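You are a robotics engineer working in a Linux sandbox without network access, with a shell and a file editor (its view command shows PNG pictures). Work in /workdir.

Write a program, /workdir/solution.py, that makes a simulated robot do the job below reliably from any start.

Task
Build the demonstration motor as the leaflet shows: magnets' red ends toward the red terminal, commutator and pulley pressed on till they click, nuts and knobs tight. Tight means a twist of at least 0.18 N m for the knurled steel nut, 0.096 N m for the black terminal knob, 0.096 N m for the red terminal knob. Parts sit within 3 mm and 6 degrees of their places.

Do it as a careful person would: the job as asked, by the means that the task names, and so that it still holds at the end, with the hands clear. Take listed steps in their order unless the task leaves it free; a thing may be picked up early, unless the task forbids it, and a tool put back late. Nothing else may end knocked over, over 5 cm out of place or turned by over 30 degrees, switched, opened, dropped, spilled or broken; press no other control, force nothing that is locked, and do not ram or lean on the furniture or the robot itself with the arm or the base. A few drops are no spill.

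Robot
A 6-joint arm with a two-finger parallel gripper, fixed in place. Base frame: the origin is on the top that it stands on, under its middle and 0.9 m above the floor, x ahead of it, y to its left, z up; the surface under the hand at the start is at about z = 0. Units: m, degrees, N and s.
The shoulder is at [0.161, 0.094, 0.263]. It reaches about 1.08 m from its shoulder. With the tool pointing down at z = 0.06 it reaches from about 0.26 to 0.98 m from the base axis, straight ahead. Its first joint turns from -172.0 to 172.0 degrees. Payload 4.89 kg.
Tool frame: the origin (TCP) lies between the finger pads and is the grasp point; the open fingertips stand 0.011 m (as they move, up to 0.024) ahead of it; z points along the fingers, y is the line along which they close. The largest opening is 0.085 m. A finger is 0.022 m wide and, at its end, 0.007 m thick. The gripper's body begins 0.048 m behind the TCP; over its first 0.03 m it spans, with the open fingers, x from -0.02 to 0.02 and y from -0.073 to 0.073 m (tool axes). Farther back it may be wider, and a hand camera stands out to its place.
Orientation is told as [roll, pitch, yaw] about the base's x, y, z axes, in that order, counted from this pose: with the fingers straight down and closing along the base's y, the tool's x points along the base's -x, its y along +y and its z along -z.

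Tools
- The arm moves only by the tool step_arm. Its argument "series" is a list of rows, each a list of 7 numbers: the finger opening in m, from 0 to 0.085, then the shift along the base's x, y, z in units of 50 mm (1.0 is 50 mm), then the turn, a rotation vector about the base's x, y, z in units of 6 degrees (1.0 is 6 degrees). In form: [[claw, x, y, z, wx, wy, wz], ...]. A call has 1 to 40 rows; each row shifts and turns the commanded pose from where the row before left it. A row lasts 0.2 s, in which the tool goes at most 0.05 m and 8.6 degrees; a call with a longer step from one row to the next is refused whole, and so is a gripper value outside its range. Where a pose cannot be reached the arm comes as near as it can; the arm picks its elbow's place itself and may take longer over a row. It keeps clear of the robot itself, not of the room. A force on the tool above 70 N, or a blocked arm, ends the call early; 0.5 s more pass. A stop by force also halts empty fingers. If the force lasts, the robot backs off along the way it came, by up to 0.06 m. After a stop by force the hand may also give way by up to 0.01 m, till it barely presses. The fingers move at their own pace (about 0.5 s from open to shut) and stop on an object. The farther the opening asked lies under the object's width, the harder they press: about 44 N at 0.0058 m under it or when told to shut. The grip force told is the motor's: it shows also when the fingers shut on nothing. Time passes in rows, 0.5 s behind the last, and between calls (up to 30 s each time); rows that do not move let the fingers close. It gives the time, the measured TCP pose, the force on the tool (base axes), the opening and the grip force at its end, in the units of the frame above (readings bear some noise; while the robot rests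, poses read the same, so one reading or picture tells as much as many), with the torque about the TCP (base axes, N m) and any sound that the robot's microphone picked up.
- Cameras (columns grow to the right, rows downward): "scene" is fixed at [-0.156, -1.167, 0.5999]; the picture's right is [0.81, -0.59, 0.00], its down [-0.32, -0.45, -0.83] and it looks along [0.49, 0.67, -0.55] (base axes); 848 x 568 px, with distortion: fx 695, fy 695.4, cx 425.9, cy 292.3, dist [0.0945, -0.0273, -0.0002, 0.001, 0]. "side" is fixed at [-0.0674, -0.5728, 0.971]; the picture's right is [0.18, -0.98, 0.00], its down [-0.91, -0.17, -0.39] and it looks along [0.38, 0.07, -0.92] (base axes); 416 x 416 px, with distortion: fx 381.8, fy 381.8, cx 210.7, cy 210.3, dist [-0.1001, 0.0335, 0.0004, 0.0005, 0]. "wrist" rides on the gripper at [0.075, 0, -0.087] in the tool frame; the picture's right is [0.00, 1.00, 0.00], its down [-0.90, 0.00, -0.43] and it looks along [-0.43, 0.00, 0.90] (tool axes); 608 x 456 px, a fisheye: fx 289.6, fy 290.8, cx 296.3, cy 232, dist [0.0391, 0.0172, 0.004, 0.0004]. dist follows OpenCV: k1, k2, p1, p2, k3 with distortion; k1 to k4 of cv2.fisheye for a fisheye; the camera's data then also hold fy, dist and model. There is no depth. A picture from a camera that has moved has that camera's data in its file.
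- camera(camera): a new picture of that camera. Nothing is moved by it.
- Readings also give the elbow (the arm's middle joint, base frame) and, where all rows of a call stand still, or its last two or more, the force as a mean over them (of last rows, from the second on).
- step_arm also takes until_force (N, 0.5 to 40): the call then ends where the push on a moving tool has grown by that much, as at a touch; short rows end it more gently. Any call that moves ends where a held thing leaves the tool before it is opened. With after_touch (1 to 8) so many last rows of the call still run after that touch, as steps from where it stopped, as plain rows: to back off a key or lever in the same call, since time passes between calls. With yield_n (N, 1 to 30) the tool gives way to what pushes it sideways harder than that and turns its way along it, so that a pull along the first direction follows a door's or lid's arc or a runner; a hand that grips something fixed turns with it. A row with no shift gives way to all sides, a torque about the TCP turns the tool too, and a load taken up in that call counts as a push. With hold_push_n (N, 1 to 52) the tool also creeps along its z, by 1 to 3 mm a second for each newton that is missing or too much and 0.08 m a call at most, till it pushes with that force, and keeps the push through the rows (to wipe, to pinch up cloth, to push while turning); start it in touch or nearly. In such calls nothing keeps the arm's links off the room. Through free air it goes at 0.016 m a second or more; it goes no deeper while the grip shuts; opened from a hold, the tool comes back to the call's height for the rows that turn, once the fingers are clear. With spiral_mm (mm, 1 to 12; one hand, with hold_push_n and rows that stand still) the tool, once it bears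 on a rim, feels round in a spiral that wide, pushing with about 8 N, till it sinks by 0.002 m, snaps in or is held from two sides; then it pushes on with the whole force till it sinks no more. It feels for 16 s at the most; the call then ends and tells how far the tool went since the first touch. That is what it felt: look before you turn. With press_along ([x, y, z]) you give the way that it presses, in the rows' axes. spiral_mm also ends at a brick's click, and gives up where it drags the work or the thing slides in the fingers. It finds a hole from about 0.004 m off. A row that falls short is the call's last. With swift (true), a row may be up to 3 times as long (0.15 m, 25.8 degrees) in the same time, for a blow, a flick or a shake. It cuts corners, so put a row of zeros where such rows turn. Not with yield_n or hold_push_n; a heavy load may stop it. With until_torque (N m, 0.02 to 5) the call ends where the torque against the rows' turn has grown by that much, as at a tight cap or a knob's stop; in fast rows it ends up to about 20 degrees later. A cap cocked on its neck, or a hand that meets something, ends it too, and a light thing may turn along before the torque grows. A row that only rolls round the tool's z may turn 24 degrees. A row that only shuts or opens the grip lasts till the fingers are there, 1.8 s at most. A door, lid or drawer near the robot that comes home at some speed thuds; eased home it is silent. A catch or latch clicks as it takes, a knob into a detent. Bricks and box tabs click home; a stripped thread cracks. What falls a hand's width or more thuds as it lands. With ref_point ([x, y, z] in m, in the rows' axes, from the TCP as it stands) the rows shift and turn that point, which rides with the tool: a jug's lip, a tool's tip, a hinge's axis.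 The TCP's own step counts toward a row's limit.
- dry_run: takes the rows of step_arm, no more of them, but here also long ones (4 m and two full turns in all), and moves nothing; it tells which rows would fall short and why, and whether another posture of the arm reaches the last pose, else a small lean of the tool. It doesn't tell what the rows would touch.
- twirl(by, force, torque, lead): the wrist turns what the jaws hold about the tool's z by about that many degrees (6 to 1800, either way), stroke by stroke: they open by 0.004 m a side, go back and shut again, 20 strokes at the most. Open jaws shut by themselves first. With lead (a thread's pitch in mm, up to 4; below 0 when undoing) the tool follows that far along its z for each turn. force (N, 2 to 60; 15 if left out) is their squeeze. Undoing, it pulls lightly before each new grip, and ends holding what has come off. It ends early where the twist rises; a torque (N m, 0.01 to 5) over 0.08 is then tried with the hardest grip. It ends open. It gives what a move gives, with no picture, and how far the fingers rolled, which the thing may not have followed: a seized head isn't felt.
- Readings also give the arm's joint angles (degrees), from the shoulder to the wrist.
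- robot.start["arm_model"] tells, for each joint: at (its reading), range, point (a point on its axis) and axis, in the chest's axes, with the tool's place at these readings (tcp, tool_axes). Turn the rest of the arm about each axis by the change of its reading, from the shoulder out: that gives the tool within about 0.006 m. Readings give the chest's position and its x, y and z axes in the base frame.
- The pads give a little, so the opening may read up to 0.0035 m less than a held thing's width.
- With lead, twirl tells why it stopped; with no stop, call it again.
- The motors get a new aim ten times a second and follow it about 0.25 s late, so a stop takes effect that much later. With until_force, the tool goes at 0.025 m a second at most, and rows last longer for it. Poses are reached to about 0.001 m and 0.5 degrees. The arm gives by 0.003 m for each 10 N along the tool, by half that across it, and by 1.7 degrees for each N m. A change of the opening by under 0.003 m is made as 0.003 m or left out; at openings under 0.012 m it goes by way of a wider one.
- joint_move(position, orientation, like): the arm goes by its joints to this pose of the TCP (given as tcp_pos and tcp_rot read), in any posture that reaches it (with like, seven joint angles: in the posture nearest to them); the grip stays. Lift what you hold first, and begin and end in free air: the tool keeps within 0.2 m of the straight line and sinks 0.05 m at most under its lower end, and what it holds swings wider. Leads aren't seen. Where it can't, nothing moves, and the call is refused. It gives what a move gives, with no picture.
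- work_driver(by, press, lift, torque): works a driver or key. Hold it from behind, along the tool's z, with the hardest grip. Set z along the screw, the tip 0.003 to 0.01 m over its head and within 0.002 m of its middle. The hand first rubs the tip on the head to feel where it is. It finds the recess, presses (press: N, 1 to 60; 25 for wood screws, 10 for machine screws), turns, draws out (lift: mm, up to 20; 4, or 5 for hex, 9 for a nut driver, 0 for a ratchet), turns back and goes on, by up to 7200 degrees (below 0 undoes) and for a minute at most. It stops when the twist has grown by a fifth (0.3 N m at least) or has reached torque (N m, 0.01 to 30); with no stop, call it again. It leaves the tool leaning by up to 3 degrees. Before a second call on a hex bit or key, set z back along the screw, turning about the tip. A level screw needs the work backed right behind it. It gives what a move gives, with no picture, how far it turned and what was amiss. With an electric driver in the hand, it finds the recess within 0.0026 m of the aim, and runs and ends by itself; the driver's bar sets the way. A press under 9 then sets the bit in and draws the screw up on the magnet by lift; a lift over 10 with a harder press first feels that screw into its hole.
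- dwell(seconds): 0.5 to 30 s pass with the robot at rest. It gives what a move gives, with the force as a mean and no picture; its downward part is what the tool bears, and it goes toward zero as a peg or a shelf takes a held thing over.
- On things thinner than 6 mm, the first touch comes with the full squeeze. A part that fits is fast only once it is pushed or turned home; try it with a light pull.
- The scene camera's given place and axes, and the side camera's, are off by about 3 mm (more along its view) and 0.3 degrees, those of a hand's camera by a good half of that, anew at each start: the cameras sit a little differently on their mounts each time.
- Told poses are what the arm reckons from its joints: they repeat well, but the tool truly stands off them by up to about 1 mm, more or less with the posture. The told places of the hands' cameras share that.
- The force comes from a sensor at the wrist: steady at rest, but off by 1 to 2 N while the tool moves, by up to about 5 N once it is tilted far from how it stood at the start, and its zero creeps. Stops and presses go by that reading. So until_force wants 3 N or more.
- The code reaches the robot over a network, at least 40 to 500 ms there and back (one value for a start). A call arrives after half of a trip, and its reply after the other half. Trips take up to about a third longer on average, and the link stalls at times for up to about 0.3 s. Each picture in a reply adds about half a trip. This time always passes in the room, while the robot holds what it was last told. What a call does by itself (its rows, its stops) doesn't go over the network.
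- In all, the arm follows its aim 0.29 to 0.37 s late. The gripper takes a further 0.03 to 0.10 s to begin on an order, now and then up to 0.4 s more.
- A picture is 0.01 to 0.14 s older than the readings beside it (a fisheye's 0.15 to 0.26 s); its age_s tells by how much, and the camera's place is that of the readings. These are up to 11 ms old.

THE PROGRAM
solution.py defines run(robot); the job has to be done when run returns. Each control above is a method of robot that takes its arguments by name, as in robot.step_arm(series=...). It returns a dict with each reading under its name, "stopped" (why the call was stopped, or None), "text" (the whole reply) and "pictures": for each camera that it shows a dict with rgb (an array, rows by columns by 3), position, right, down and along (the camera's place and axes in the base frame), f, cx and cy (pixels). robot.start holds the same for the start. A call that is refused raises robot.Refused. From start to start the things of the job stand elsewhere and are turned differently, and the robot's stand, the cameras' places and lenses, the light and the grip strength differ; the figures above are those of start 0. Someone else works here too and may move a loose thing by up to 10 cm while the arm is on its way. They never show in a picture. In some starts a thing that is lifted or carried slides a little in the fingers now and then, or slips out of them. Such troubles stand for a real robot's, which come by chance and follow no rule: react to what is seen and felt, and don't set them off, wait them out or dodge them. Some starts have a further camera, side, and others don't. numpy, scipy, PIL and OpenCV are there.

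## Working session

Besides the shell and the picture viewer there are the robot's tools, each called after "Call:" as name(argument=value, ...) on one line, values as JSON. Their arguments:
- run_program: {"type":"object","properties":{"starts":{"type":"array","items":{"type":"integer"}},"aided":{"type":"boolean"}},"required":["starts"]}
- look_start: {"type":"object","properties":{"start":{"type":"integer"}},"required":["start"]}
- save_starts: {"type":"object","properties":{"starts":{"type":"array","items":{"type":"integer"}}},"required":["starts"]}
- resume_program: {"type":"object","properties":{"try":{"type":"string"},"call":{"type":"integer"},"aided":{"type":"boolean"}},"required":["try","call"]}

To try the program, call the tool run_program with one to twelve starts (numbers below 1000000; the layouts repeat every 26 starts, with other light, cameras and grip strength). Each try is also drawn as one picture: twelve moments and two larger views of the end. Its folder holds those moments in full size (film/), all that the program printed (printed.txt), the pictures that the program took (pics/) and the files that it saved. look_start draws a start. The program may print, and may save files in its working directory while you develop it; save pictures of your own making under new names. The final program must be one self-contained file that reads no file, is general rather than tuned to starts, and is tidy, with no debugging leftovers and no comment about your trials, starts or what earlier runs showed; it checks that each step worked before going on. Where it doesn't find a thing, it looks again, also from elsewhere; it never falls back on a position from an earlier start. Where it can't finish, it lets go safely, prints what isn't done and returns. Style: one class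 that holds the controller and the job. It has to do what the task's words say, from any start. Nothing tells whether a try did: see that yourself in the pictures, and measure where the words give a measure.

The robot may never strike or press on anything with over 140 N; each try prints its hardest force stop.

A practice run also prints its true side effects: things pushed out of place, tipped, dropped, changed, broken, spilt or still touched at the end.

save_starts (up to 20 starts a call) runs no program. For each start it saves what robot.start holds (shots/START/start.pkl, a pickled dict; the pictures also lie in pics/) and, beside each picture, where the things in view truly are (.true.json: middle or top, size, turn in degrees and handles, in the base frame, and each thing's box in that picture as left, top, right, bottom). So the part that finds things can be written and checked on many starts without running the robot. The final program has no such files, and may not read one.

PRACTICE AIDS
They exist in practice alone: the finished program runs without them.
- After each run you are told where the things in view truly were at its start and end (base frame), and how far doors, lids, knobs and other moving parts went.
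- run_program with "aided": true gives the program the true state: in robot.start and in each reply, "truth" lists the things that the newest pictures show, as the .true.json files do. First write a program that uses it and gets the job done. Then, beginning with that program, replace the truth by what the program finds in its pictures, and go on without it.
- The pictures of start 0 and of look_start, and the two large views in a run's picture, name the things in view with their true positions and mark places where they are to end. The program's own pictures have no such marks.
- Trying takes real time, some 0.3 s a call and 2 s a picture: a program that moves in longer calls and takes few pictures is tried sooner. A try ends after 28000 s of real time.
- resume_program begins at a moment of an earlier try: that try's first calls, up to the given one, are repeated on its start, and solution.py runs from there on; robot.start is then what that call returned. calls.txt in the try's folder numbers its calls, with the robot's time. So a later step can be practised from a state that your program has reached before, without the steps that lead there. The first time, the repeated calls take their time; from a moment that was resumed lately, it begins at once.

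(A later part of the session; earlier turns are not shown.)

```bash
cd /workdir; cat dev/p5_job.py | sed -n 470,890p
```

```text
        that end in the open, and after which it can be taken."""
        others = [thing for thing in self.bench.things(but=part) if norm(thing.middle - part.middle) < thing.shape.radius + 0.15]
        terrain, points = Terrain(others, part.middle), apply(part.pose, part.shape.probes) + UP * 2 * MM
        sunk = [max(thing.depth_of(points).max(), 0) for thing in others]

        def free(shift):
            return all(thing.depth_of(points + shift).max() < depth + MM for thing, depth in zip(others, sunk))

        def crowding(shift):
            end = part.middle + shift
            walls = sum((terrain.under(end, margin) - end[2]).clip(0, 0.05) for margin in (0.012, 0.018, 0.025, 0.035, 0.05))
            return 100 * walls + 30 * norm(shift)

        ways = [list(takewhile(free, np.outer(np.arange(0.004, 0.082, 0.004), flat(yaw=way)[:3, 0]))) for way in range(0, 360, 15)]
        shifts = [shift for way in ways if len(way) > 1 for shift in (min(way[1:], key=crowding), way[-1])]
        grasps, before = grasps_of(part.kind), crowding(np.zeros(3))
        picks = self.rate(part, [shifted(part.pose, shift) for shift in shifts], grasps.tool, grasps.width, self.PICK_GAPS, 70)[0]
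        picks, after = (picks + grasps.cost).min(1), np.array([crowding(shift) for shift in shifts])
        return [shifts[k] for k in np.argsort(picks.clip(max=30) + after)[:24] if np.isfinite(picks[k]) or after[k] < before]

    def nudge_plan(self, part):
        """How a fingertip can push a part into the open, or else draw it there by its top; or None."""
        others, itself = self.bench.things(but=part), Terrain([part], part.middle, 0.14)
        from_above, from_aside = Terrain(others, part.middle), Underpass(others, part.middle)
        overview, dice = self.overview(but=part), np.random.default_rng(round(self.reading["time"]))
        fingers = [(opening, side, on_top) for on_top in (False, True) for opening, side in ((0, 0), (0.07, 1), (0.07, -1))]
        for shift, (opening, side, on_top) in product(self.ways_out(part), fingers):
            way = unit(shift)
            tools, stroke = pushes(part, way, opening, side, on_top, dice), shift + way * 6 * MM
            for share in (0, 0.2, 0.4, 0.7, 1):
                posture = Posture(shifted(tools, share * stroke))
                tools = tools[(posture.leeway > 0.003) & overview.clears(posture)]
                tests = [(from_aside, np.eye(4))] + [(from_above, self.BACK_OFF)] * (share == 1 or not on_top)
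                for terrain, offset in tests + [(itself, offset) for _, offset in tests if not share]:
                    tools = tools[terrain.room(shifted(tools, share * stroke) @ offset, [opening], 1) > 0]
            engaged = shifted(tools, 0.012 * (-UP if on_top else way))
            tools = tools[itself.headroom(engaged, hand_probes(round(opening / MM))[0], 0) < -2 * MM]
            if len(tools):
                return Nudge(opening, tools[self.mistrust(tools).argmin()], stroke, on_top)
        return None

    # ------------------------------------------------------------ handling

    def nudge(self, part):
        """Moves a part that the fingers can't get round into the open with a fingertip, if there is a way."""
        plan = self.nudge_plan(part)
        if not plan:
            return
        self.say(f"moving the {part.kind.name} into the open with a fingertip")
        end = shifted(plan.tool, plan.stroke)
        entry = end if plan.on_top else plan.tool
        self.travel(shifted(entry @ self.BACK_OFF, UP * 0.03), plan.opening)
        self.failed.append(plan.tool)
        if not self.feel(entry @ self.BACK_OFF, entry):
            if plan.on_top and not self.feel(plan.tool):
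                self.feel(shifted(plan.tool, -UP * 11 * MM))
            self.feel(shifted(self.tool, (end - self.tool)[:3, 3] * [1, 1, 0]), force=12 if plan.on_top else 5)
            part.pose = shifted(part.pose, (self.tool - plan.tool)[:3, 3] * [0.7, 0.7, 0])
            if plan.on_top:
                self.feel(shifted(self.tool, UP * (end - self.tool)[2, 3]), end, force=15)
        self.feel(self.tool @ self.BACK_OFF, force=15)

    def pick(self, plan):
        part = plan.part
        self.travel(shifted(part.pose @ plan.grasp @ self.BACK_OFF, UP * 0.03), plan.width + plan.gap)
        self.lost += [thing.middle for thing in self.bench.review([self.look()])]
        if self.lost:
            raise Setback("something isn't where it was")
        tool = part.pose @ plan.grasp
        if self.feel(tool @ self.BACK_OFF, tool, force=6) and norm((self.tool - tool)[:3, 3]) > 2 * MM:
            self.abandon(part, tool, "the hand met something")
        self.set_fingers(0)
        if abs(self.reading["width"] - plan.width) > 2.5 * MM:
            self.set_fingers(plan.width + plan.gap)
            self.abandon(part, tool, "the fingers didn't close on it as they should")
        self.bench.loose.remove(part)
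        self.held, self.hold, self.width, self.clicked = part, plan.hold, plan.width, False
        resting = part.kind.tilt(part.pose) < 5 and np.array_equal(plan.hold, plan.grasp)
        if not resting:
            self.move(shifted(self.tool, UP * 0.012), pace=0.005)
        view = self.look()
        sighting = Sighting(part, view, self.bench.things(), held=True)
        if resting:
            part.pose = fit_edges([sighting], part.pose, (2, 2, 0, 0, 0, 0 if part.kind.round else 2), (5, 4, 3, 2, 1.5))
        else:
            part.pose = fit_edges([sighting], part.pose, (2, 1, 1, 2, 3, 2), (6, 4, 3, 2, 1.5), view.tool[:3, :3])
        self.hold, self.outline = inverse(part.pose) @ view.tool, Outline(sighting, part.pose)

    def abandon(self, part, tool, why):
        self.failed.append(tool)
        self.bench.distrust(part)
        self.feel(self.tool @ self.BACK_OFF, force=15)
        raise Setback(f"taking the {part.kind.name}: {why}")

    def carrying(self, goal, lift):
        """The tool's pose that has the held part so far over a pose in the base's frame."""
        return shifted(self.bench.base.pose @ goal, UP * lift) @ self.hold

    def lift_over(self, goal):
        return (self.held.middle - apply(self.bench.base.pose @ goal, self.held.shape.middle))[2]

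    def take_aim(self, step, goal):
        """Looks at the base and the held part. Returns how far the fingers can open once it is in its place."""
        view = self.look()
        self.free_force = self.force
        self.follow(view)
        if not self.locate_base([view]) and not self.find_moved_base([view]):
            raise Setback("the base isn't where it was")
        nearly = shifted(self.bench.base.pose @ goal, UP * 2.5 * MM)
        costs, gaps = self.rate(self.held, [nearly], self.hold[None], np.array([self.width]), self.DROP_GAPS, 70, -0.002)
        if np.isinf(costs[0, 0]):
            raise Setback(f"as the {step.kind.name} is held, the hand has no room at its place")
        return gaps[0, 0]

    def find_moved_base(self, views):
        found = self.bench.find_base(views, self.bench.base.pose)
        if found:
            self.bench.move_base(found.pose)
        return bool(found)

    def insert(self, step, goal):
        """Takes the held part to its place. Returns how far the fingers can open there."""
        entry = turned(goal, step.pose[:3, 1] * step.swing, step.pose[:3, 3])
        hover = step.rim + self.HOVER * (2 if step.on_shaft else 1)
        self.travel(self.carrying(entry, hover), land=False)
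        if self.lift_over(entry) > hover + 0.015:
            self.take_aim(step, goal)
            self.move(self.carrying(entry, self.lift_over(entry)))
        for _ in range(4):
            self.feel(self.carrying(entry, hover), force=8)
            gap = self.take_aim(step, goal)
            if self.thread(step, goal) if step.on_shaft else self.approach(step, entry):
                if self.lower(step, entry):
                    if step.swing:
                        self.stand_up(goal)
                    return gap
            self.say(f"the {step.name} didn't go in")
            self.move(shifted(self.tool, UP * (hover - self.lift_over(entry))), pace=0.01)
        raise Setback(f"the {step.name} won't go in as it is held")

    def approach(self, step, goal):
        self.move(self.carrying(goal, step.rim + 6 * MM), pace=0.01)
        return True

    def thread(self, step, goal):
        """Slips the held part over the shaft's top, wherever that leans, and brings the shaft upright with it."""
        views = []
        for side in (1, -1):
            self.move(shifted(self.carrying(goal, step.rim + 2 * self.HOVER), side * 0.04 * unit(self.tool[:3, 1] * [1, 1, 0])))
            views.append(self.look())
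        self.follow(views[-1])
        self.locate_base(views)
        aside = (self.locate_rotor(views) - self.bench.base.pose[:3, 3]) * [1, 1, 0]
        self.move(*(shifted(self.carrying(goal, step.rim + lift), aside) for lift in (0.01, 0.005)), pace=0.01)
        self.feel(shifted(self.carrying(goal, step.rim - 6 * MM), aside), force=4)
        if self.lift_over(goal) > step.rim - 3 * MM:
            if not self.fitted(BRIDGE):
                return False
            self.spiral()
        else:
            self.move(self.carrying(goal, self.lift_over(goal)), pace=0.003)
        return True

    def lower(self, step, goal):
        """Lets the held part down till it bears, feeling for the way in where it is caught. Returns whether it is in."""
        for spirals_left in (2, 1, 0):
            self.feel(shifted(self.tool, -UP * (self.lift_over(goal) + 8 * MM)))
            self.follow(self.look())
            if self.lift_over(goal) < step.slack + 2 * MM * step.pressed:
                return True
            if step.kind.angle_between(self.held.pose, self.bench.base.pose @ goal) > 8:
                break
            if spirals_left:
                self.spiral()
        return False

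    def spiral(self):
        self.send(self.still(3), hold_push_n=10, spiral_mm=4, press_along=[0, 0, -1])
        self.ease_off()

    def stand_up(self, goal):
        """Rights a part that went in tipped."""
        self.ease_off()
        self.move(self.carrying(goal, 1.5 * MM), pace=0.002)
        self.feel(self.carrying(goal, -5 * MM))

    def press_home(self, step):
        for roll in (0, 60, -60):
            if self.clicked or not self.press(step.part, roll):
                break
        if not self.clicked:
            self.take_back(step, "didn't click")
        self.stands(step.part)

    def press(self, part, roll):
        """Pushes a part down the shaft with a fingertip on each side of the shaft. Returns whether it was felt there."""
        tools = upright_tools(apply(part.pose, UP * part.shape.high[2]), self.ASTRIDE)
        tool = tools[np.argmin(np.abs(Posture(tools).roll - roll) + 1000 * (Posture(tools).leeway < 0.002))]
        self.travel(shifted(tool, UP * 0.02), 0.05)
        self.set_fingers(self.ASTRIDE)
        self.free_force = self.force
        felt = self.feel(shifted(tool, UP * 6 * MM), shifted(tool, -UP * 4 * MM))
        for push in (28, 38):
            if felt and not self.clicked:
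                self.send(self.still(8), hold_push_n=push, press_along=[0, 0, -1])
        self.ease_off()
        self.move(shifted(self.tool, UP * 0.02))
        self.set_fingers(0.04)
        return felt

    def ease_off(self):
        push = (self.force - self.free_force)[2]
        if push > 2:
            self.move(shifted(self.tool, UP * self.GIVE * (push - 1)))

    def release(self, gap):
        self.ease_off()
        self.held = None
        self.set_fingers(self.width + gap)
        self.move(self.tool @ self.BACK_OFF)

    def set_down(self):
        """Puts the held part, if any, on the clear bench, as nearly upright as the hold allows."""
        part = self.held
        if not part:
            return
        spins = np.array([flat(yaw=spin) for spin in range(0, 360, 10 if part.kind.round else 360)])
        for goals in self.resting_places(part):
            costs, gaps = self.rate(part, goals, spins @ self.hold, np.full(len(spins), self.width), self.PICK_GAPS, 70)
            which, spin = np.unravel_index(costs.argmin(), costs.shape)
            if costs[which, spin] < 14:
                goal, gap = goals[which] @ spins[spin], gaps[which, spin]
                self.travel(shifted(goal, UP * self.CLEARANCE) @ self.hold)
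                break
        else:
            goal, gap = part.kind.grounded(part.pose), self.PICK_GAPS[0]
        self.free_force = self.force
        self.follow(self.look())
        self.feel(shifted(goal, UP * 0.01) @ self.hold, shifted(goal, -UP * 8 * MM) @ self.hold, force=4)
        part.doubtful = True
        self.bench.loose.append(part)
        self.release(gap)

    def free_stroke(self, step):
        """Where the hand can grip a part on its thread, and how far it can turn from there without meeting anything."""
        width, point, _ = step.kind.pinches[0]
        tips = apply(self.bench.base.pose @ step.pose, point - UP * 4 * MM)
        tools, terrain = upright_tools(tips, width), Terrain(self.bench.things(but=step.part), tips)
        room = terrain.room(shifted(tools, -UP * step.thread), (width, width + 0.011)) * (Posture(tools).leeway > 0.002)
        for needed, least in ((3, 90), (2, 45), (1, 20)):
            runs = np.split(np.arange(len(tools)), np.flatnonzero(room < needed))
            run = max(runs, key=len)[1:]
            if 5 * (len(run) - 1) >= least:
                return tools[run[0]], 5 * (len(run) - 1)
        raise Setback(f"the hand has no room to turn the {step.name}")

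    def screw_down(self, step):
        """Runs a nut or knob down with quick strokes, then lets the wrist feel its way to well over the twist that is
        needed. Less is asked where the pads keep slipping. A last nip takes up what the first stop left."""
        width, pitch = step.kind.pinches[0][0], step.thread / self.TURNS
        top, stroke = self.free_stroke(step)

        def start():
            return shifted(top, -UP * pitch * min(step.spun / 360, self.TURNS))

        def twirl(angle, share):
            self.move(start())
            self.reading = self.robot.twirl(by=angle, force=15, torque=float(share * step.twist), lead=pitch / MM)
            step.spun, stopped = step.spun + angle, self.reading["stopped"] or ""
            self.roll_back(top, width)
            return stopped

        self.travel(start() @ self.BACK_OFF, width + 0.01)
        self.feel(start(), force=6)
        self.move(start())
        while (free := min(stroke, 360 * (self.TURNS - 0.6) - step.spun)) > 20:
            self.opening = width - 3 * MM
            stiff = self.send(self.still(1) + self.roll_rows(-free, pitch), until_torque=0.8 * step.twist)
            step.spun = 360 * (self.TURNS - 0.6) if stiff else step.spun + free
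            self.roll_back(top, width)
        for _ in range(1 + 720 // min(stroke, 160)):
            why = twirl(min(stroke, 160), np.interp(step.spun / 360 - self.TURNS, (0.7, 2), self.FIRMLY))
            if "torque asked for" in why:
                twirl(min(stroke, 60), self.NIP)
            if "torque asked for" in why or "nothing" in why:
                break
        self.move(self.tool @ self.BACK_OFF)
        self.check_seat(step)
        if "torque asked for" not in why:
            raise Setback(f"the {step.name} isn't tight yet")

    def roll_back(self, start, width):
        self.opening = width + 0.01
        self.send(self.still(1) + self.roll_rows(Posture(self.tool).roll - Posture(start).roll))

    def roll_rows(self, angle, pitch=0):
        """Rows that roll the tool about its own axis, against the clock as seen from behind it, along a thread."""
        count, back = int(abs(angle) / 23.5) + 1, -self.tool[:3, 2]
        return [[self.opening, *(back * pitch * angle / 360 / count / 0.05).tolist(), *(back * angle / count / 6).tolist()]] * count

    def check_seat(self, step):
        view = self.look()
        self.locate_base([view])
        seat = shifted(self.bench.base.pose @ step.pose, -UP * step.thread)
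        sightings = [Sighting(step.part, view, self.bench.things(but=step.part))]
        fits = [fit_edges(sightings, shifted(seat, UP * lift), (0.3, 0.3, 1, 0, 0, 0), (3, 2, 1.5)) for lift in (0, 3 * MM, 6 * MM)]
        step.part.pose = max(fits, key=lambda pose: support(sightings, pose))
        if not self.stands(step.part):
            self.take_back(step, "isn't on its thread")
        if (step.part.pose - seat)[2, 3] > 2.5 * MM:
            raise Setback(f"the {step.name} isn't down on its seat")

    # ------------------------------------------------------------ moving

    @property
    def tool(self):
        pose = frame(self.reading["tcp_pos"] + self.bias)
        pose[:3, :3] = Rotation.from_euler("xyz", self.reading["tcp_rot"], degrees=True).as_matrix()
        return pose @ HAND_DOWN

    @property
    def force(self):
        return np.array(self.reading.get("mean force", self.reading["force"]))

    def rows(self, poses, pace, start=None):
        """Rows that lead the tool through these poses; a pose given twice makes it pause."""
        rows, last = [], self.tool if start is None else start
        for pose in poses:
            shift, turn = (pose - last)[:3, 3], turn_between(last, pose)
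            count = int(max(norm(shift) / pace, norm(turn) / 8.5)) + 1
            rows += [[self.opening, *(shift / count / 0.05).tolist(), *(turn / count / 6).tolist()]] * count
            last = pose
        return rows

    def still(self, count):
        return [[self.opening, 0, 0, 0, 0, 0, 0]] * count

    def send(self, rows, **options):
        """Runs rows and returns whether something stopped them."""
        for first in range(0, len(rows), 40):
            self.reading = self.robot.step_arm(series=rows[first:first + 40], **options)
            self.clicked |= any(sound in str(self.reading.get("heard")) for sound in ("snap", "click"))
            if self.held:
                self.held.pose = self.tool @ inverse(self.hold)
                if "left the tool" in (self.reading["stopped"] or "") or self.reading["width"] < 2.5 * MM:
                    part, self.held = self.held, None
                    self.lost.append(part.middle)
                    raise Setback(f"the {part.kind.name} slipped out of the fingers")
            if self.reading["stopped"]:
                return True
        return False

    def move(self, *poses, pace=0.02):
        if self.send(self.rows(poses, pace) + self.still(1)):
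            raise Setback("the hand was stopped on its way")

    def feel(self, *poses, force=5):
        """Moves gently till something is touched, and returns whether it was."""
        return self.send(self.rows(poses, 0.005), until_force=force)

    def set_fingers(self, opening):
        self.opening = float(np.clip(opening, 0, FULLY_OPEN))
        self.send(self.still(2))

    def overview(self, but=None, unseen=True):
        """The whole bench as a coarse terrain; with unseen, nowhere lower than a part that hasn't been found."""
        terrain = Terrain(self.bench.things(but), Posture.SHOULDER, 1.2, 4 * MM)
        missing = [kind for kind in PARTS if self.bench.missing(kind) > bool(self.held and self.held.kind is kind)]
        if unseen and but is None:
            terrain.heights = terrain.heights.clip(max((kind.shape.high[2] + 0.01 for kind in missing), default=0))
        return terrain

    def probes(self, opening):
        """Points on the hand and on what it holds, in the tool frame."""
        if self.held:
            return np.vstack([*hand_probes(round(self.width / MM)), apply(inverse(self.hold), self.held.shape.probes)])
        return np.vstack([*hand_probes(round(self.reading["width"] / MM)), *hand_probes(round(opening / MM))])

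    def route(self, goal, opening):
        """Poses that lead to a place over the goal, above everything on the bench and within the arm's reach."""
        start, terrain, probes = self.tool, self.overview(), self.probes(opening)
        spared = min(0, Posture(start).leeway - 0.004)
        for (pace, margin), detour in product(((0.04, 0.02), (0.015, 0.005)), detours(start, goal, 150)):
            poses = arc(start, goal, detour, pace)
            lack = (self.CLEARANCE - terrain.headroom(poses, probes, margin)).clip(0)
            along = np.r_[0, np.cumsum(norm(np.diff(poses[:, :3, 3], axis=0)))]
            poses[:, 2, 3] += (lack - np.abs(along[:, None] - along)).max(1)
            posture = Posture(poses)
            if posture.leeway.min() < spared or np.abs(np.diff(posture.roll)).max() > 90 or not terrain.clears(posture).all():
                continue
            if posture.leeway.min() > 0.015 or self.reaches([*poses[::1 + len(poses) // 36], poses[-1], goal]):
                return poses
        self.failed.append(goal)
        raise NoWay("the arm has no way there")

    def reaches(self, poses):
        rows = [[self.opening, *((b - a)[:3, 3] / 0.05).tolist(), *(turn_between(a, b) / 6).tolist()]
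                for a, b in zip([self.tool, *poses], poses)]
        return not self.robot.dry_run(series=rows).get("would fall short")

    def travel(self, goal, opening=0, land=True):
        """Rises, swings over the bench and comes down on the goal. An empty hand takes the opening on its way."""
        poses = self.route(goal, opening)
        goal = goal if land else poses[-1]
        rows = self.rows([poses[0], poses[0]], 0.02)
        self.opening = 0.0 if self.held else float(opening)
        rows += self.rows([*poses[1:], poses[-1]], 0.049, poses[0]) + self.rows([goal, goal], 0.02, poses[-1])
        if self.send(rows):
            self.failed.append(goal)
            self.lost.append(self.tool[:3, 3])
            raise Setback("the hand was stopped on its way")
        if norm((self.tool - goal)[:3, 3]) > 5 * MM:
            self.failed.append(goal)
            raise NoWay("the arm fell short")


def run(robot):
    MotorBuilder(robot).build()
```

```bash
cd /workdir; ls runs | tail; ls runs/040_start200 | head -30; grep -n "" runs/040_start200/log.txt | awk -F: '$1>0' | tail -80 | cut -c1-220
```

```text
038_start202
038_start203
039_start204
039_start205
039_start206
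039_start207
040_start200
040_start202
040_start206
040_start207
calls.txt
film
film.png
log.txt
pics
printed.txt
solution.py
states.pkl
732:   base False [0. 0. 0.] 0.00 like 0.57
733:     guess red knob [ 180. -230.    9.] tilt 0 score 0.87
734:   find_parts missing ['knurled nut'] cpu 2
735:   plan red knob [ 180.2 -229.5    8.9] tilt 0 cost 1.6 w20 gap 12 lean 0/0 leeway 0.100 cpu 2.3
736:  #455 t1051 pick/travel  n8 tcp [ 179.1 -229.5   95.9] F[0.1 1.1 0. ] Tz0.01 w32.3 j7 -0 stops so far: 3, the hardest at 92 N
737:   pic 171 pick/look
738:  #457 t1054 pick/feel {'until_force': 6} n13 tcp [ 180.2 -230.1   30.8] F[0.3 1.2 0. ] Tz0.01 w32.3 j7 -0 stops so far: 3, the hardest at 92 N
739:  #458 t1056 pick/set_fingers  n2 tcp [ 180.2 -230.1   30.8] F[0.2 1.1 0. ] Tz0.00 w19.5 j7 -0 stops so far: 3, the hardest at 92 N
740:   pic 172 pick/look
741:  #460 t1060 insert/insert/travel  n13 tcp [ 95.5 -47.5  98.1] part [ 95.5 -47.9  67.7] F[ 0.1  1.2 -0.3] Tz0.01 w19.5 j7 -1 stops so far: 3, the hardest at 92 N
742:   pic 173 insert/take_aim/look
743:   follow snug 0.81 slid [ 0.  -0.   0.1] [ 0.1 -0.1 -0. ]
744:   base True [-0.2  0.4  1.1] 0.21 like 0.67
745:  #462 t1062 insert/insert/move  n2 tcp [ 95.9 -47.8  98.1] part [ 96.  -48.4  67.7] F[-0.4  0.9 -0.3] Tz0.02 w19.5 j7 -1 stops so far: 3, the hardest at 92 N
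746:  #463 t1064 insert/insert/feel {'until_force': 8} n4 tcp [ 96.  -47.1  81.9] part [ 96.2 -47.4  51.5] F[0.3 1.  0.2] Tz0.01 w19.5 j7 -1 stops so far: 3, the hardest at 92 N
747:   pic 174 insert/take_aim/look
748:   follow snug 0.81 slid [-0.1 -0.   0.2] [ 0.1 -0.  -0. ]
749:   base True [-0.  -0.2 -0. ] -0.09 like 0.66
750:  #465 t1066 insert/approach/move  n2 tcp [ 95.7 -47.1  76.3] part [ 95.7 -47.5  45.6] F[0.3 1.1 0.1] Tz0.02 w19.5 j7 -1 stops so far: 3, the hardest at 92 N
751:  #466 t1067 insert/lower/feel {'until_force': 5} n4 tcp [ 96.  -47.4  63.6] part [ 96.  -47.8  32.9] F[0.6 0.5 0.7] Tz0.03 w19.5 j7 -1 stops so far: 3, the hardest at 92 N stopped in row 4: touch
752:   pic 175 insert/lower/look
753:   follow snug 0.65 slid [ 0.1  0.3 -0.6] [ 0.1 -0.1 -0.1]
754:  #468 t1069 release/set_fingers  n2 tcp [ 96.  -47.4  63.6] F[0.4 0.5 0.3] Tz0.01 w27.7 j7 -1 stops so far: 3, the hardest at 92 N
755:  #469 t1071 release/move  n3 tcp [ 95.9 -47.5  99. ] F[ 0.2  0.9 -0.5] Tz0.00 w27.7 j7 -1 stops so far: 3, the hardest at 92 N
756:   pic 176 stands/look
757:   base True [-0.2  0.1 -0. ] 0.07 like 0.68
758:   confirms red knob True 1 0.79 [ 0.   0.3 -0.4] at [ 96.  -48.   34.2]
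759:== t1071 [1903 s real, cpu 287] red knob: done
760:   plan black knob [-153.6 -152.3    8.3] tilt 0 cost 3.3 w20 gap 12 lean 0/0 leeway 0.009 cpu 1.8
761:   dry None
762:  #472 t1077 pick/travel  n14 tcp [-154.4 -152.6   95.5] F[0.  1.4 0.3] Tz0.02 w31.7 j7 -2 stops so far: 3, the hardest at 92 N
763:   pic 177 pick/look
764:  #474 t1081 pick/feel {'until_force': 6} n14 tcp [-155.4 -153.    29.9] F[0.  0.6 0.2] Tz0.02 w31.7 j7 -2 stops so far: 3, the hardest at 92 N
765:  #475 t1083 pick/set_fingers  n2 tcp [-155.4 -153.    29.8] F[-0.2  0.6  0.1] Tz0.02 w20.1 j7 -2 stops so far: 3, the hardest at 92 N
766:   pic 178 pick/look
767:   dry None
768:  #478 t1087 insert/travel  n15 tcp [ 26.1 -34.  187.4] part [ 26.6 -34.6 157.4] F[ 0.4  1.  -0.1] Tz0.01 w20.1 j7 0 stops so far: 3, the hardest at 92 N
769:  #479 t1092 insert/feel {'until_force': 5} n17 tcp [ 25.7 -33.8 106. ] part [ 26.2 -34.4  76. ] F[0.4 0.7 0.2] Tz0.01 w20.1 j7 0 stops so far: 3, the hardest at 92 N
770:  #480 t1093 insert/set_fingers  n2 tcp [ 25.6 -33.8 105.9] F[0.5 0.7 0.2] Tz0.02 w28.1 j7 0 stops so far: 3, the hardest at 92 N
771:  #481 t1095 insert/move  n3 tcp [ 25.6 -34.  135.8] F[ 0.2  0.8 -0.7] Tz0.00 w28.1 j7 0 stops so far: 3, the hardest at 92 N
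772:== t1095 [1938 s real, cpu 289] LET GO black knob at [ 26.2 -34.4  84.5]
773:  #482 t1098 look_round/look_at/travel  n10 tcp [  3.7  23.  223.3] F[0.5 1.2 0.2] Tz0.01 w85.1 j7 5 stops so far: 3, the hardest at 92 N
774:   pic 179 look_round/look_at/look
775:  #484 t1101 look_round/look_at/travel  n8 tcp [ -2.9 -85.1 223.2] F[-0.2  1.2 -0.2] Tz0.02 w85.1 j7 -4 stops so far: 3, the hardest at 92 N
776:   pic 180 look_round/look_at/look
777:  #486 t1104 look_round/look_at/travel  n8 tcp [104.7 -92.1 223.6] F[0.4 1.  0.1] Tz0.02 w85.1 j7 -4 stops so far: 3, the hardest at 92 N
778:   pic 181 look_round/look_at/look
779:  #488 t1107 look_round/look_at/travel  n8 tcp [111.9  15.8 223.5] F[0.5 1.  0.2] Tz0.00 w85.1 j7 4 stops so far: 3, the hardest at 92 N
780:   pic 182 look_round/look_at/look
781:  #490 t1111 look_under_bridge/look_at/travel  n11 tcp [ 92.  -35.   97.7] F[ 0.4  2.3 -0.6] Tz0.11 w85.1 j7 0 stops so far: 3, the hardest at 92 N
782:   pic 183 look_under_bridge/look_at/look
783:  #492 t1114 look_under_bridge/look_at/travel  n10 tcp [ 59.1 -66.6  89. ] F[ 0.4  0.7 -1.4] Tz0.00 w85.1 j7 5 stops so far: 3, the hardest at 92 N
784:   pic 184 look_under_bridge/look_at/look
785:  #494 t1118 look_under_bridge/look_at/travel  n9 tcp [ 38.5 -91.1  89.3] F[ 1.1  0.1 -0.8] Tz-0.01 w85.1 j7 -6 stops so far: 3, the hardest at 92 N
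786:   pic 185 look_under_bridge/look_at/look
787:   base True [ 0.2 -0.3 -0.9] -0.13 like 0.64
788:     guess knurled nut [ -0.  53. 118.] tilt 1 score 0.51
789:     guess black knob [ 27. -35.  27.] tilt 0 score 0.70
790:   find_parts missing ['knurled nut'] cpu 12
791:   confirms pole shoe True 3 0.69 [0.3 0.1 0.3] at [29.7 -0.  20. ]
792:   confirms pole shoe True 3 0.73 [0.6 0.1 0.7] at [-29.7  -0.   20. ]
793:   confirms bar magnet True 3 0.89 [ 0.8 -0.1 -0.2] at [74.7 -0.  38. ]
794:   confirms bar magnet True 3 0.85 [ 0.2  0.3 -0.6] at [-74.7  -0.   38. ]
795:   confirms brush holder True 3 0.74 [0.9 0.1 1.1] at [37.3 44.4 20. ]
796:   confirms brush holder True 3 0.72 [-0.1  0.6  1. ] at [-37.3 -44.4  20. ]
797:   plan black knob [ 27.2 -35.   27.1] tilt 0 None cpu 0.4
798:   plan black knob [ 27.2 -35.   27.1] tilt 0 None cpu 0.7
799:   plan black knob [ 27.2 -35.   27.1] tilt 0 None cpu 1.4
800:   plan black knob [ 27.2 -35.   27.1] tilt 0 None cpu 0.7
801:== t1118 [2054 s real, cpu 364] moving the black knob into the open with a fingertip
802:  #496 t1153 nudge/travel  n21 tcp [  71.6 -112.   124.7] F[-0.3  2.2 -0.4] Tz0.09 w0.0 j7 96 stops so far: 3, the hardest at 92 N
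803:  #497 t1157 nudge/feel {'until_force': 5} n14 tcp [  53.4 -114.5   65. ] F[-0.2  2.2 -0.4] Tz0.08 w0.0 j7 97 stops so far: 3, the hardest at 92 N
804:  #498 t1161 nudge/feel {'until_force': 5} n16 tcp [ 33.  -39.5  65.1] F[-0.1  2.  -0.4] Tz0.07 w0.0 j7 100 stops so far: 3, the hardest at 92 N
805:  #499 t1162 nudge/feel {'until_force': 5} n3 tcp [ 33.5 -39.2  61.4] F[-0.3  2.6  1.2] Tz0.07 w0.0 j7 100 stops so far: 3, the hardest at 92 N stopped in row 3: touch
806:  #500 t1166 nudge/feel {'until_force': 12} n16 tcp [  52.8 -114.2   60.5] F[ 0.3  1.8 -0.7] Tz0.09 w0.0 j7 96 stops so far: 3, the hardest at 92 N
807:  #501 t1168 nudge/feel {'until_force': 15} n2 tcp [  53.6 -114.8   65.8] F[ 0.4  2.1 -0.7] Tz0.10 w0.0 j7 96 stops so far: 3, the hardest at 92 N
808:  #502 t1170 nudge/feel {'until_force': 15} n7 tcp [  72.1 -113.6   95. ] F[ 0.   2.  -0.9] Tz0.08 w0.0 j7 97 stops so far: 3, the hardest at 92 N
809:== t1170 [2114 s real, cpu 364] no way found to take the black knob to its place
810:== t1170 [2114 s real, cpu 364] harness out of time
811:  #503 t1175 withdraw/stand_clear/travel  n19 tcp [  74.6 -113.5  267.4] F[ 0.3  1.  -0.2] Tz0.01 w0.0 j7 -6 stops so far: 3, the hardest at 92 N
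```

```bash
cd /workdir; grep -n "stopped on its way\|force\b" runs/040_start200/log.txt | grep -v until_force | cut -c1-250; awk '/ t8[0-9][0-9] | t9[0-2][0-9] /{p=1} / t9[3-9][0-9] /{p=0} p' runs/040_start200/log.txt | cut -c1-230 | tail -90
```

```text
642:  #401 t900 look_round/look_at/travel  n9 tcp [197.2 278.5 159.3] F[-48.4 -23.8  30. ] Tz0.27 w83.2 j7 8 stops so far: 1, the hardest at 74 N stopped in row 9: the force on the tool passed its limit at 74 N (the readings are from after the stop);
643:== t900 [1639 s real, cpu 236] the hand was stopped on its way
645:  #403 t906 look_round/look_at/travel  n11 tcp [165.4 284.7 151.6] F[-3.5  2.5  0.7] Tz0.03 w84.2 j7 24 stops so far: 2, the hardest at 74 N stopped in row 8: the force on the tool passed its limit at 73 N (the readings are from after the stop); 
646:== t906 [1647 s real, cpu 236] the hand was stopped on its way
649:  #406 t914 look_round/look_at/travel  n9 tcp [195.5 270.3 153.8] F[-1.3  0.9  2. ] Tz-0.01 w85.5 j7 -23 stops so far: 3, the hardest at 92 N stopped in row 7: the force on the tool passed its limit at 92 N (the readings are from after the stop);
650:== t914 [1657 s real, cpu 237] the hand was stopped on its way
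  #360 t800 nudge/feel {'until_force': 5} n3 tcp [-36.   39.6  60.2] F[0.5 1.6 1.9] Tz0.01 w0.0 j7 136 stopped in row 3: touch
  #361 t803 nudge/feel {'until_force': 12} n11 tcp [-74.9  78.   59.9] F[0.3 1.  0.6] Tz-0.01 w0.0 j7 141
  #362 t804 nudge/feel {'until_force': 15} n2 tcp [-73.8  78.   64.9] F[0.7 1.2 0.8] Tz-0.03 w0.0 j7 140
  #363 t807 nudge/feel {'until_force': 15} n7 tcp [-91.1  81.9  94.7] F[0.1 1.2 0.7] Tz0.02 w0.0 j7 141
== t807 [1485 s real, cpu 214] no way found to take the knurled nut to its place
  #364 t812 look_round/look_at/travel  n23 tcp [-65.   85.5  90.7] F[-0.1  0.9  0.6] Tz0.00 w85.1 j7 12
   pic 136 look_round/look_at/look
  #366 t816 look_round/look_at/travel  n10 tcp [-65.7  45.8  93.3] F[-0.2  1.3  1.4] Tz0.07 w85.1 j7 -0
   pic 137 look_round/look_at/look
  #368 t820 look_round/look_at/travel  n14 tcp [ 42.3  45.5 109.6] F[ 0.1  1.2 -0.3] Tz0.06 w85.1 j7 -9
   pic 138 look_round/look_at/look
  #370 t824 look_round/look_at/travel  n11 tcp [ -6.7 139.5  90.5] F[0.2 0.9 0.5] Tz0.02 w85.1 j7 -29
   pic 139 look_round/look_at/look
   base True [ 0.2 -0.2  0.4] -0.13 like 0.60
     guess knurled nut [-33.  33.  27.] tilt 7 score 0.61
   find_parts missing [] cpu 4
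   confirms pole shoe True 2 0.67 [-0.5  0.1 -0.1] at [29.7 -0.  20. ]
   confirms pole shoe True 3 0.62 [-0.  -0.1  0. ] at [-29.7  -0.   20. ]
   confirms bar magnet True 1 0.80 [-0.   0.1  0.2] at [74.7 -0.  38. ]
   confirms bar magnet True 3 0.84 [-0.9 -0.2 -0.2] at [-74.7  -0.   38. ]
   confirms brush holder True 2 0.74 [ 0.2 -0.   1.4] at [37.3 44.4 20. ]
   confirms brush holder True 3 0.70 [-0.5  0.5  1.1] at [-37.3 -44.4  20. ]
   plan knurled nut [-33.1  33.1  27.3] tilt 7 None cpu 0.8
   plan knurled nut [-33.1  33.1  27.3] tilt 7 None cpu 0.6
== t824 [1515 s real, cpu 222] no way found to take the knurled nut to its place
  #372 t836 survey/look_at/travel  n18 tcp [-205.1 -149.3  171.8] F[-0.4  1.5 -0.2] Tz0.05 w85.1 j7 6
   pic 140 survey/look_at/look
  #374 t840 survey/look_at/travel  n11 tcp [   6.1 -195.8  170.2] F[-0.2  0.6 -0.2] Tz0.01 w85.1 j7 2
   pic 141 survey/look_at/look
  #376 t843 survey/look_at/travel  n10 tcp [ 169.  -195.4  178.1] F[-0.1  0.4  0.2] Tz0.01 w85.1 j7 4
   pic 142 survey/look_at/look
  #378 t846 survey/look_at/travel  n10 tcp [309.6 -90.9 177.2] F[0.3 0.4 0.5] Tz-0.01 w85.1 j7 26
   pic 143 survey/look_at/look
  #380 t851 survey/look_at/travel  n13 tcp [245.2 204.6 171.2] F[0.7 0.6 0.5] Tz-0.04 w85.1 j7 0
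   pic 144 survey/look_at/look
  #382 t854 survey/look_at/travel  n9 tcp [130.4 145.2 177.9] F[-0.2  1.3  0. ] Tz0.00 w85.1 j7 -2
   pic 145 survey/look_at/look
  #384 t858 survey/look_at/travel  n11 tcp [-70.7 145.8 177.8] F[-0.   1.  -0.2] Tz0.01 w85.1 j7 2
   pic 146 survey/look_at/look
  #386 t861 survey/look_at/travel  n11 tcp [-262.6  250.1  177.7] F[-0.   1.1 -0.3] Tz0.00 w85.1 j7 6
   pic 147 survey/look_at/look
  #388 t865 survey/look_at/travel  n11 tcp [-230.8   35.7  177.4] F[-0.3  0.8 -0.1] Tz0.01 w85.1 j7 -5
   pic 148 survey/look_at/look
     guess knurled nut [254. 222.  16.] tilt 85 score 0.42
     guess knurled nut [204. 220.  13.] tilt 86 score 0.47
   find_parts missing [] cpu 7
  #390 t877 look_round/look_at/travel  n18 tcp [193.6 226.   74.2] F[-5.8  4.7  6.2] Tz0.19 w84.8 j7 -1
   pic 149 look_round/look_at/look
  #392 t880 look_round/look_at/travel  n8 tcp [217.6 180.6  74.4] F[0.1 0.6 0.3] Tz-0.02 w85.1 j7 0
   pic 150 look_round/look_at/look
  #394 t882 look_round/look_at/travel  n7 tcp [265.3 214.4  83.6] F[-10.    4.5   5.4] Tz0.37 w84.8 j7 0
  #395 t885 look_round/look_at/travel  n8 tcp [244.9 243.4  87. ] F[-46.1 -17.8  12.8] Tz0.42 w82.8 j7 3
   base False [0. 0. 0.] 0.00 like 0.00
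   find_parts missing ['knurled nut'] cpu 2
  #396 t890 look_round/look_at/travel  n10 tcp [146.9 254.3 131.5] F[-5.6 -2.8  4.1] Tz-0.12 w85.5 j7 5
  #397 t893 look_round/look_at/travel  n8 tcp [201.1 173.2 135.8] F[0.1 1.3 0.7] Tz0.04 w85.1 j7 1
   pic 151 look_round/look_at/look
  #399 t897 look_round/look_at/travel  n10 tcp [265.9 178.  136.9] F[0.9 0.2 0.1] Tz-0.05 w85.1 j7 -3
   pic 152 look_round/look_at/look
  #401 t900 look_round/look_at/travel  n9 tcp [197.2 278.5 159.3] F[-48.4 -23.8  30. ] Tz0.27 w83.2 j7 8 stops so far: 1, the hardest at 74 N stopped in row 9: the force on the tool passed its limit at 74 N (the readings are from 
== t900 [1639 s real, cpu 236] the hand was stopped on its way
  #402 t904 look_round/look_at/travel  n8 tcp [197.2 294.7 150. ] F[-61.1 -19.7  18.4] Tz0.96 w82.8 j7 6 stops so far: 1, the hardest at 74 N
  #403 t906 look_round/look_at/travel  n11 tcp [165.4 284.7 151.6] F[-3.5  2.5  0.7] Tz0.03 w84.2 j7 24 stops so far: 2, the hardest at 74 N stopped in row 8: the force on the tool passed its limit at 73 N (the readings are from a
== t906 [1647 s real, cpu 236] the hand was stopped on its way
  #404 t909 look_round/look_at/travel  n10 tcp [118.  274.6 142.4] F[-6.3 -4.4  6.7] Tz-0.10 w84.2 j7 -10 stops so far: 2, the hardest at 74 N
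  #405 t912 look_round/look_at/travel  n9 tcp [161.8 244.4 142.7] F[-12.1   6.7  17.2] Tz0.82 w85.1 j7 -10 stops so far: 2, the hardest at 74 N
  #406 t914 look_round/look_at/travel  n9 tcp [195.5 270.3 153.8] F[-1.3  0.9  2. ] Tz-0.01 w85.5 j7 -23 stops so far: 3, the hardest at 92 N stopped in row 7: the force on the tool passed its limit at 92 N (the readings are from 
== t914 [1657 s real, cpu 237] the hand was stopped on its way
== t914 [1657 s real, cpu 237] FAILED second nut
  #407 t918 look_round/look_at/travel  n12 tcp [157.  269.1 138.1] F[-6.3 -0.2  5.6] Tz0.01 w84.2 j7 20 stops so far: 3, the hardest at 92 N
  #408 t920 look_round/look_at/travel  n8 tcp [191.8 174.2 133.3] F[ 0.2  0.5 -0.1] Tz-0.01 w85.1 j7 11 stops so far: 3, the hardest at 92 N
   pic 153 look_round/look_at/look
  #410 t924 look_round/look_at/travel  n9 tcp [252.3 204.7 136.4] F[0.6 0.1 0.2] Tz-0.06 w85.1 j7 -1 stops so far: 3, the hardest at 92 N
   pic 154 look_round/look_at/look
  #412 t927 look_round/look_at/travel  n9 tcp [213.9 302.5 155.1] F[-36.4 -12.7  23.5] Tz1.11 w83.5 j7 -26 stops so far: 3, the hardest at 92 N
   base True [ 1.3 -0.1  0. ] 0.04 like 0.63
   find_parts missing ['knurled nut'] cpu 3
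   confirms pole shoe True 0 0.00 [0. 0. 0.] at [29.7 -0.  20. ]
   confirms pole shoe True 0 0.00 [0. 0. 0.] at [-29.7  -0.   20. ]
   confirms bar magnet True 0 0.00 [0. 0. 0.] at [74.7 -0.  38. ]
   confirms bar magnet True 0 0.00 [0. 0. 0.] at [-74.7  -0.   38. ]
   confirms brush holder True 0 0.00 [0. 0. 0.] at [37.3 44.4 20. ]
   confirms brush holder True 0 0.00 [0. 0. 0.] at [-37.3 -44.4  20. ]
   plan red knob [ 87.4 155.1   8.4] tilt 0 cost 1.6 w20 gap 12 lean 0/0 leeway 0.139 cpu 2.5
```

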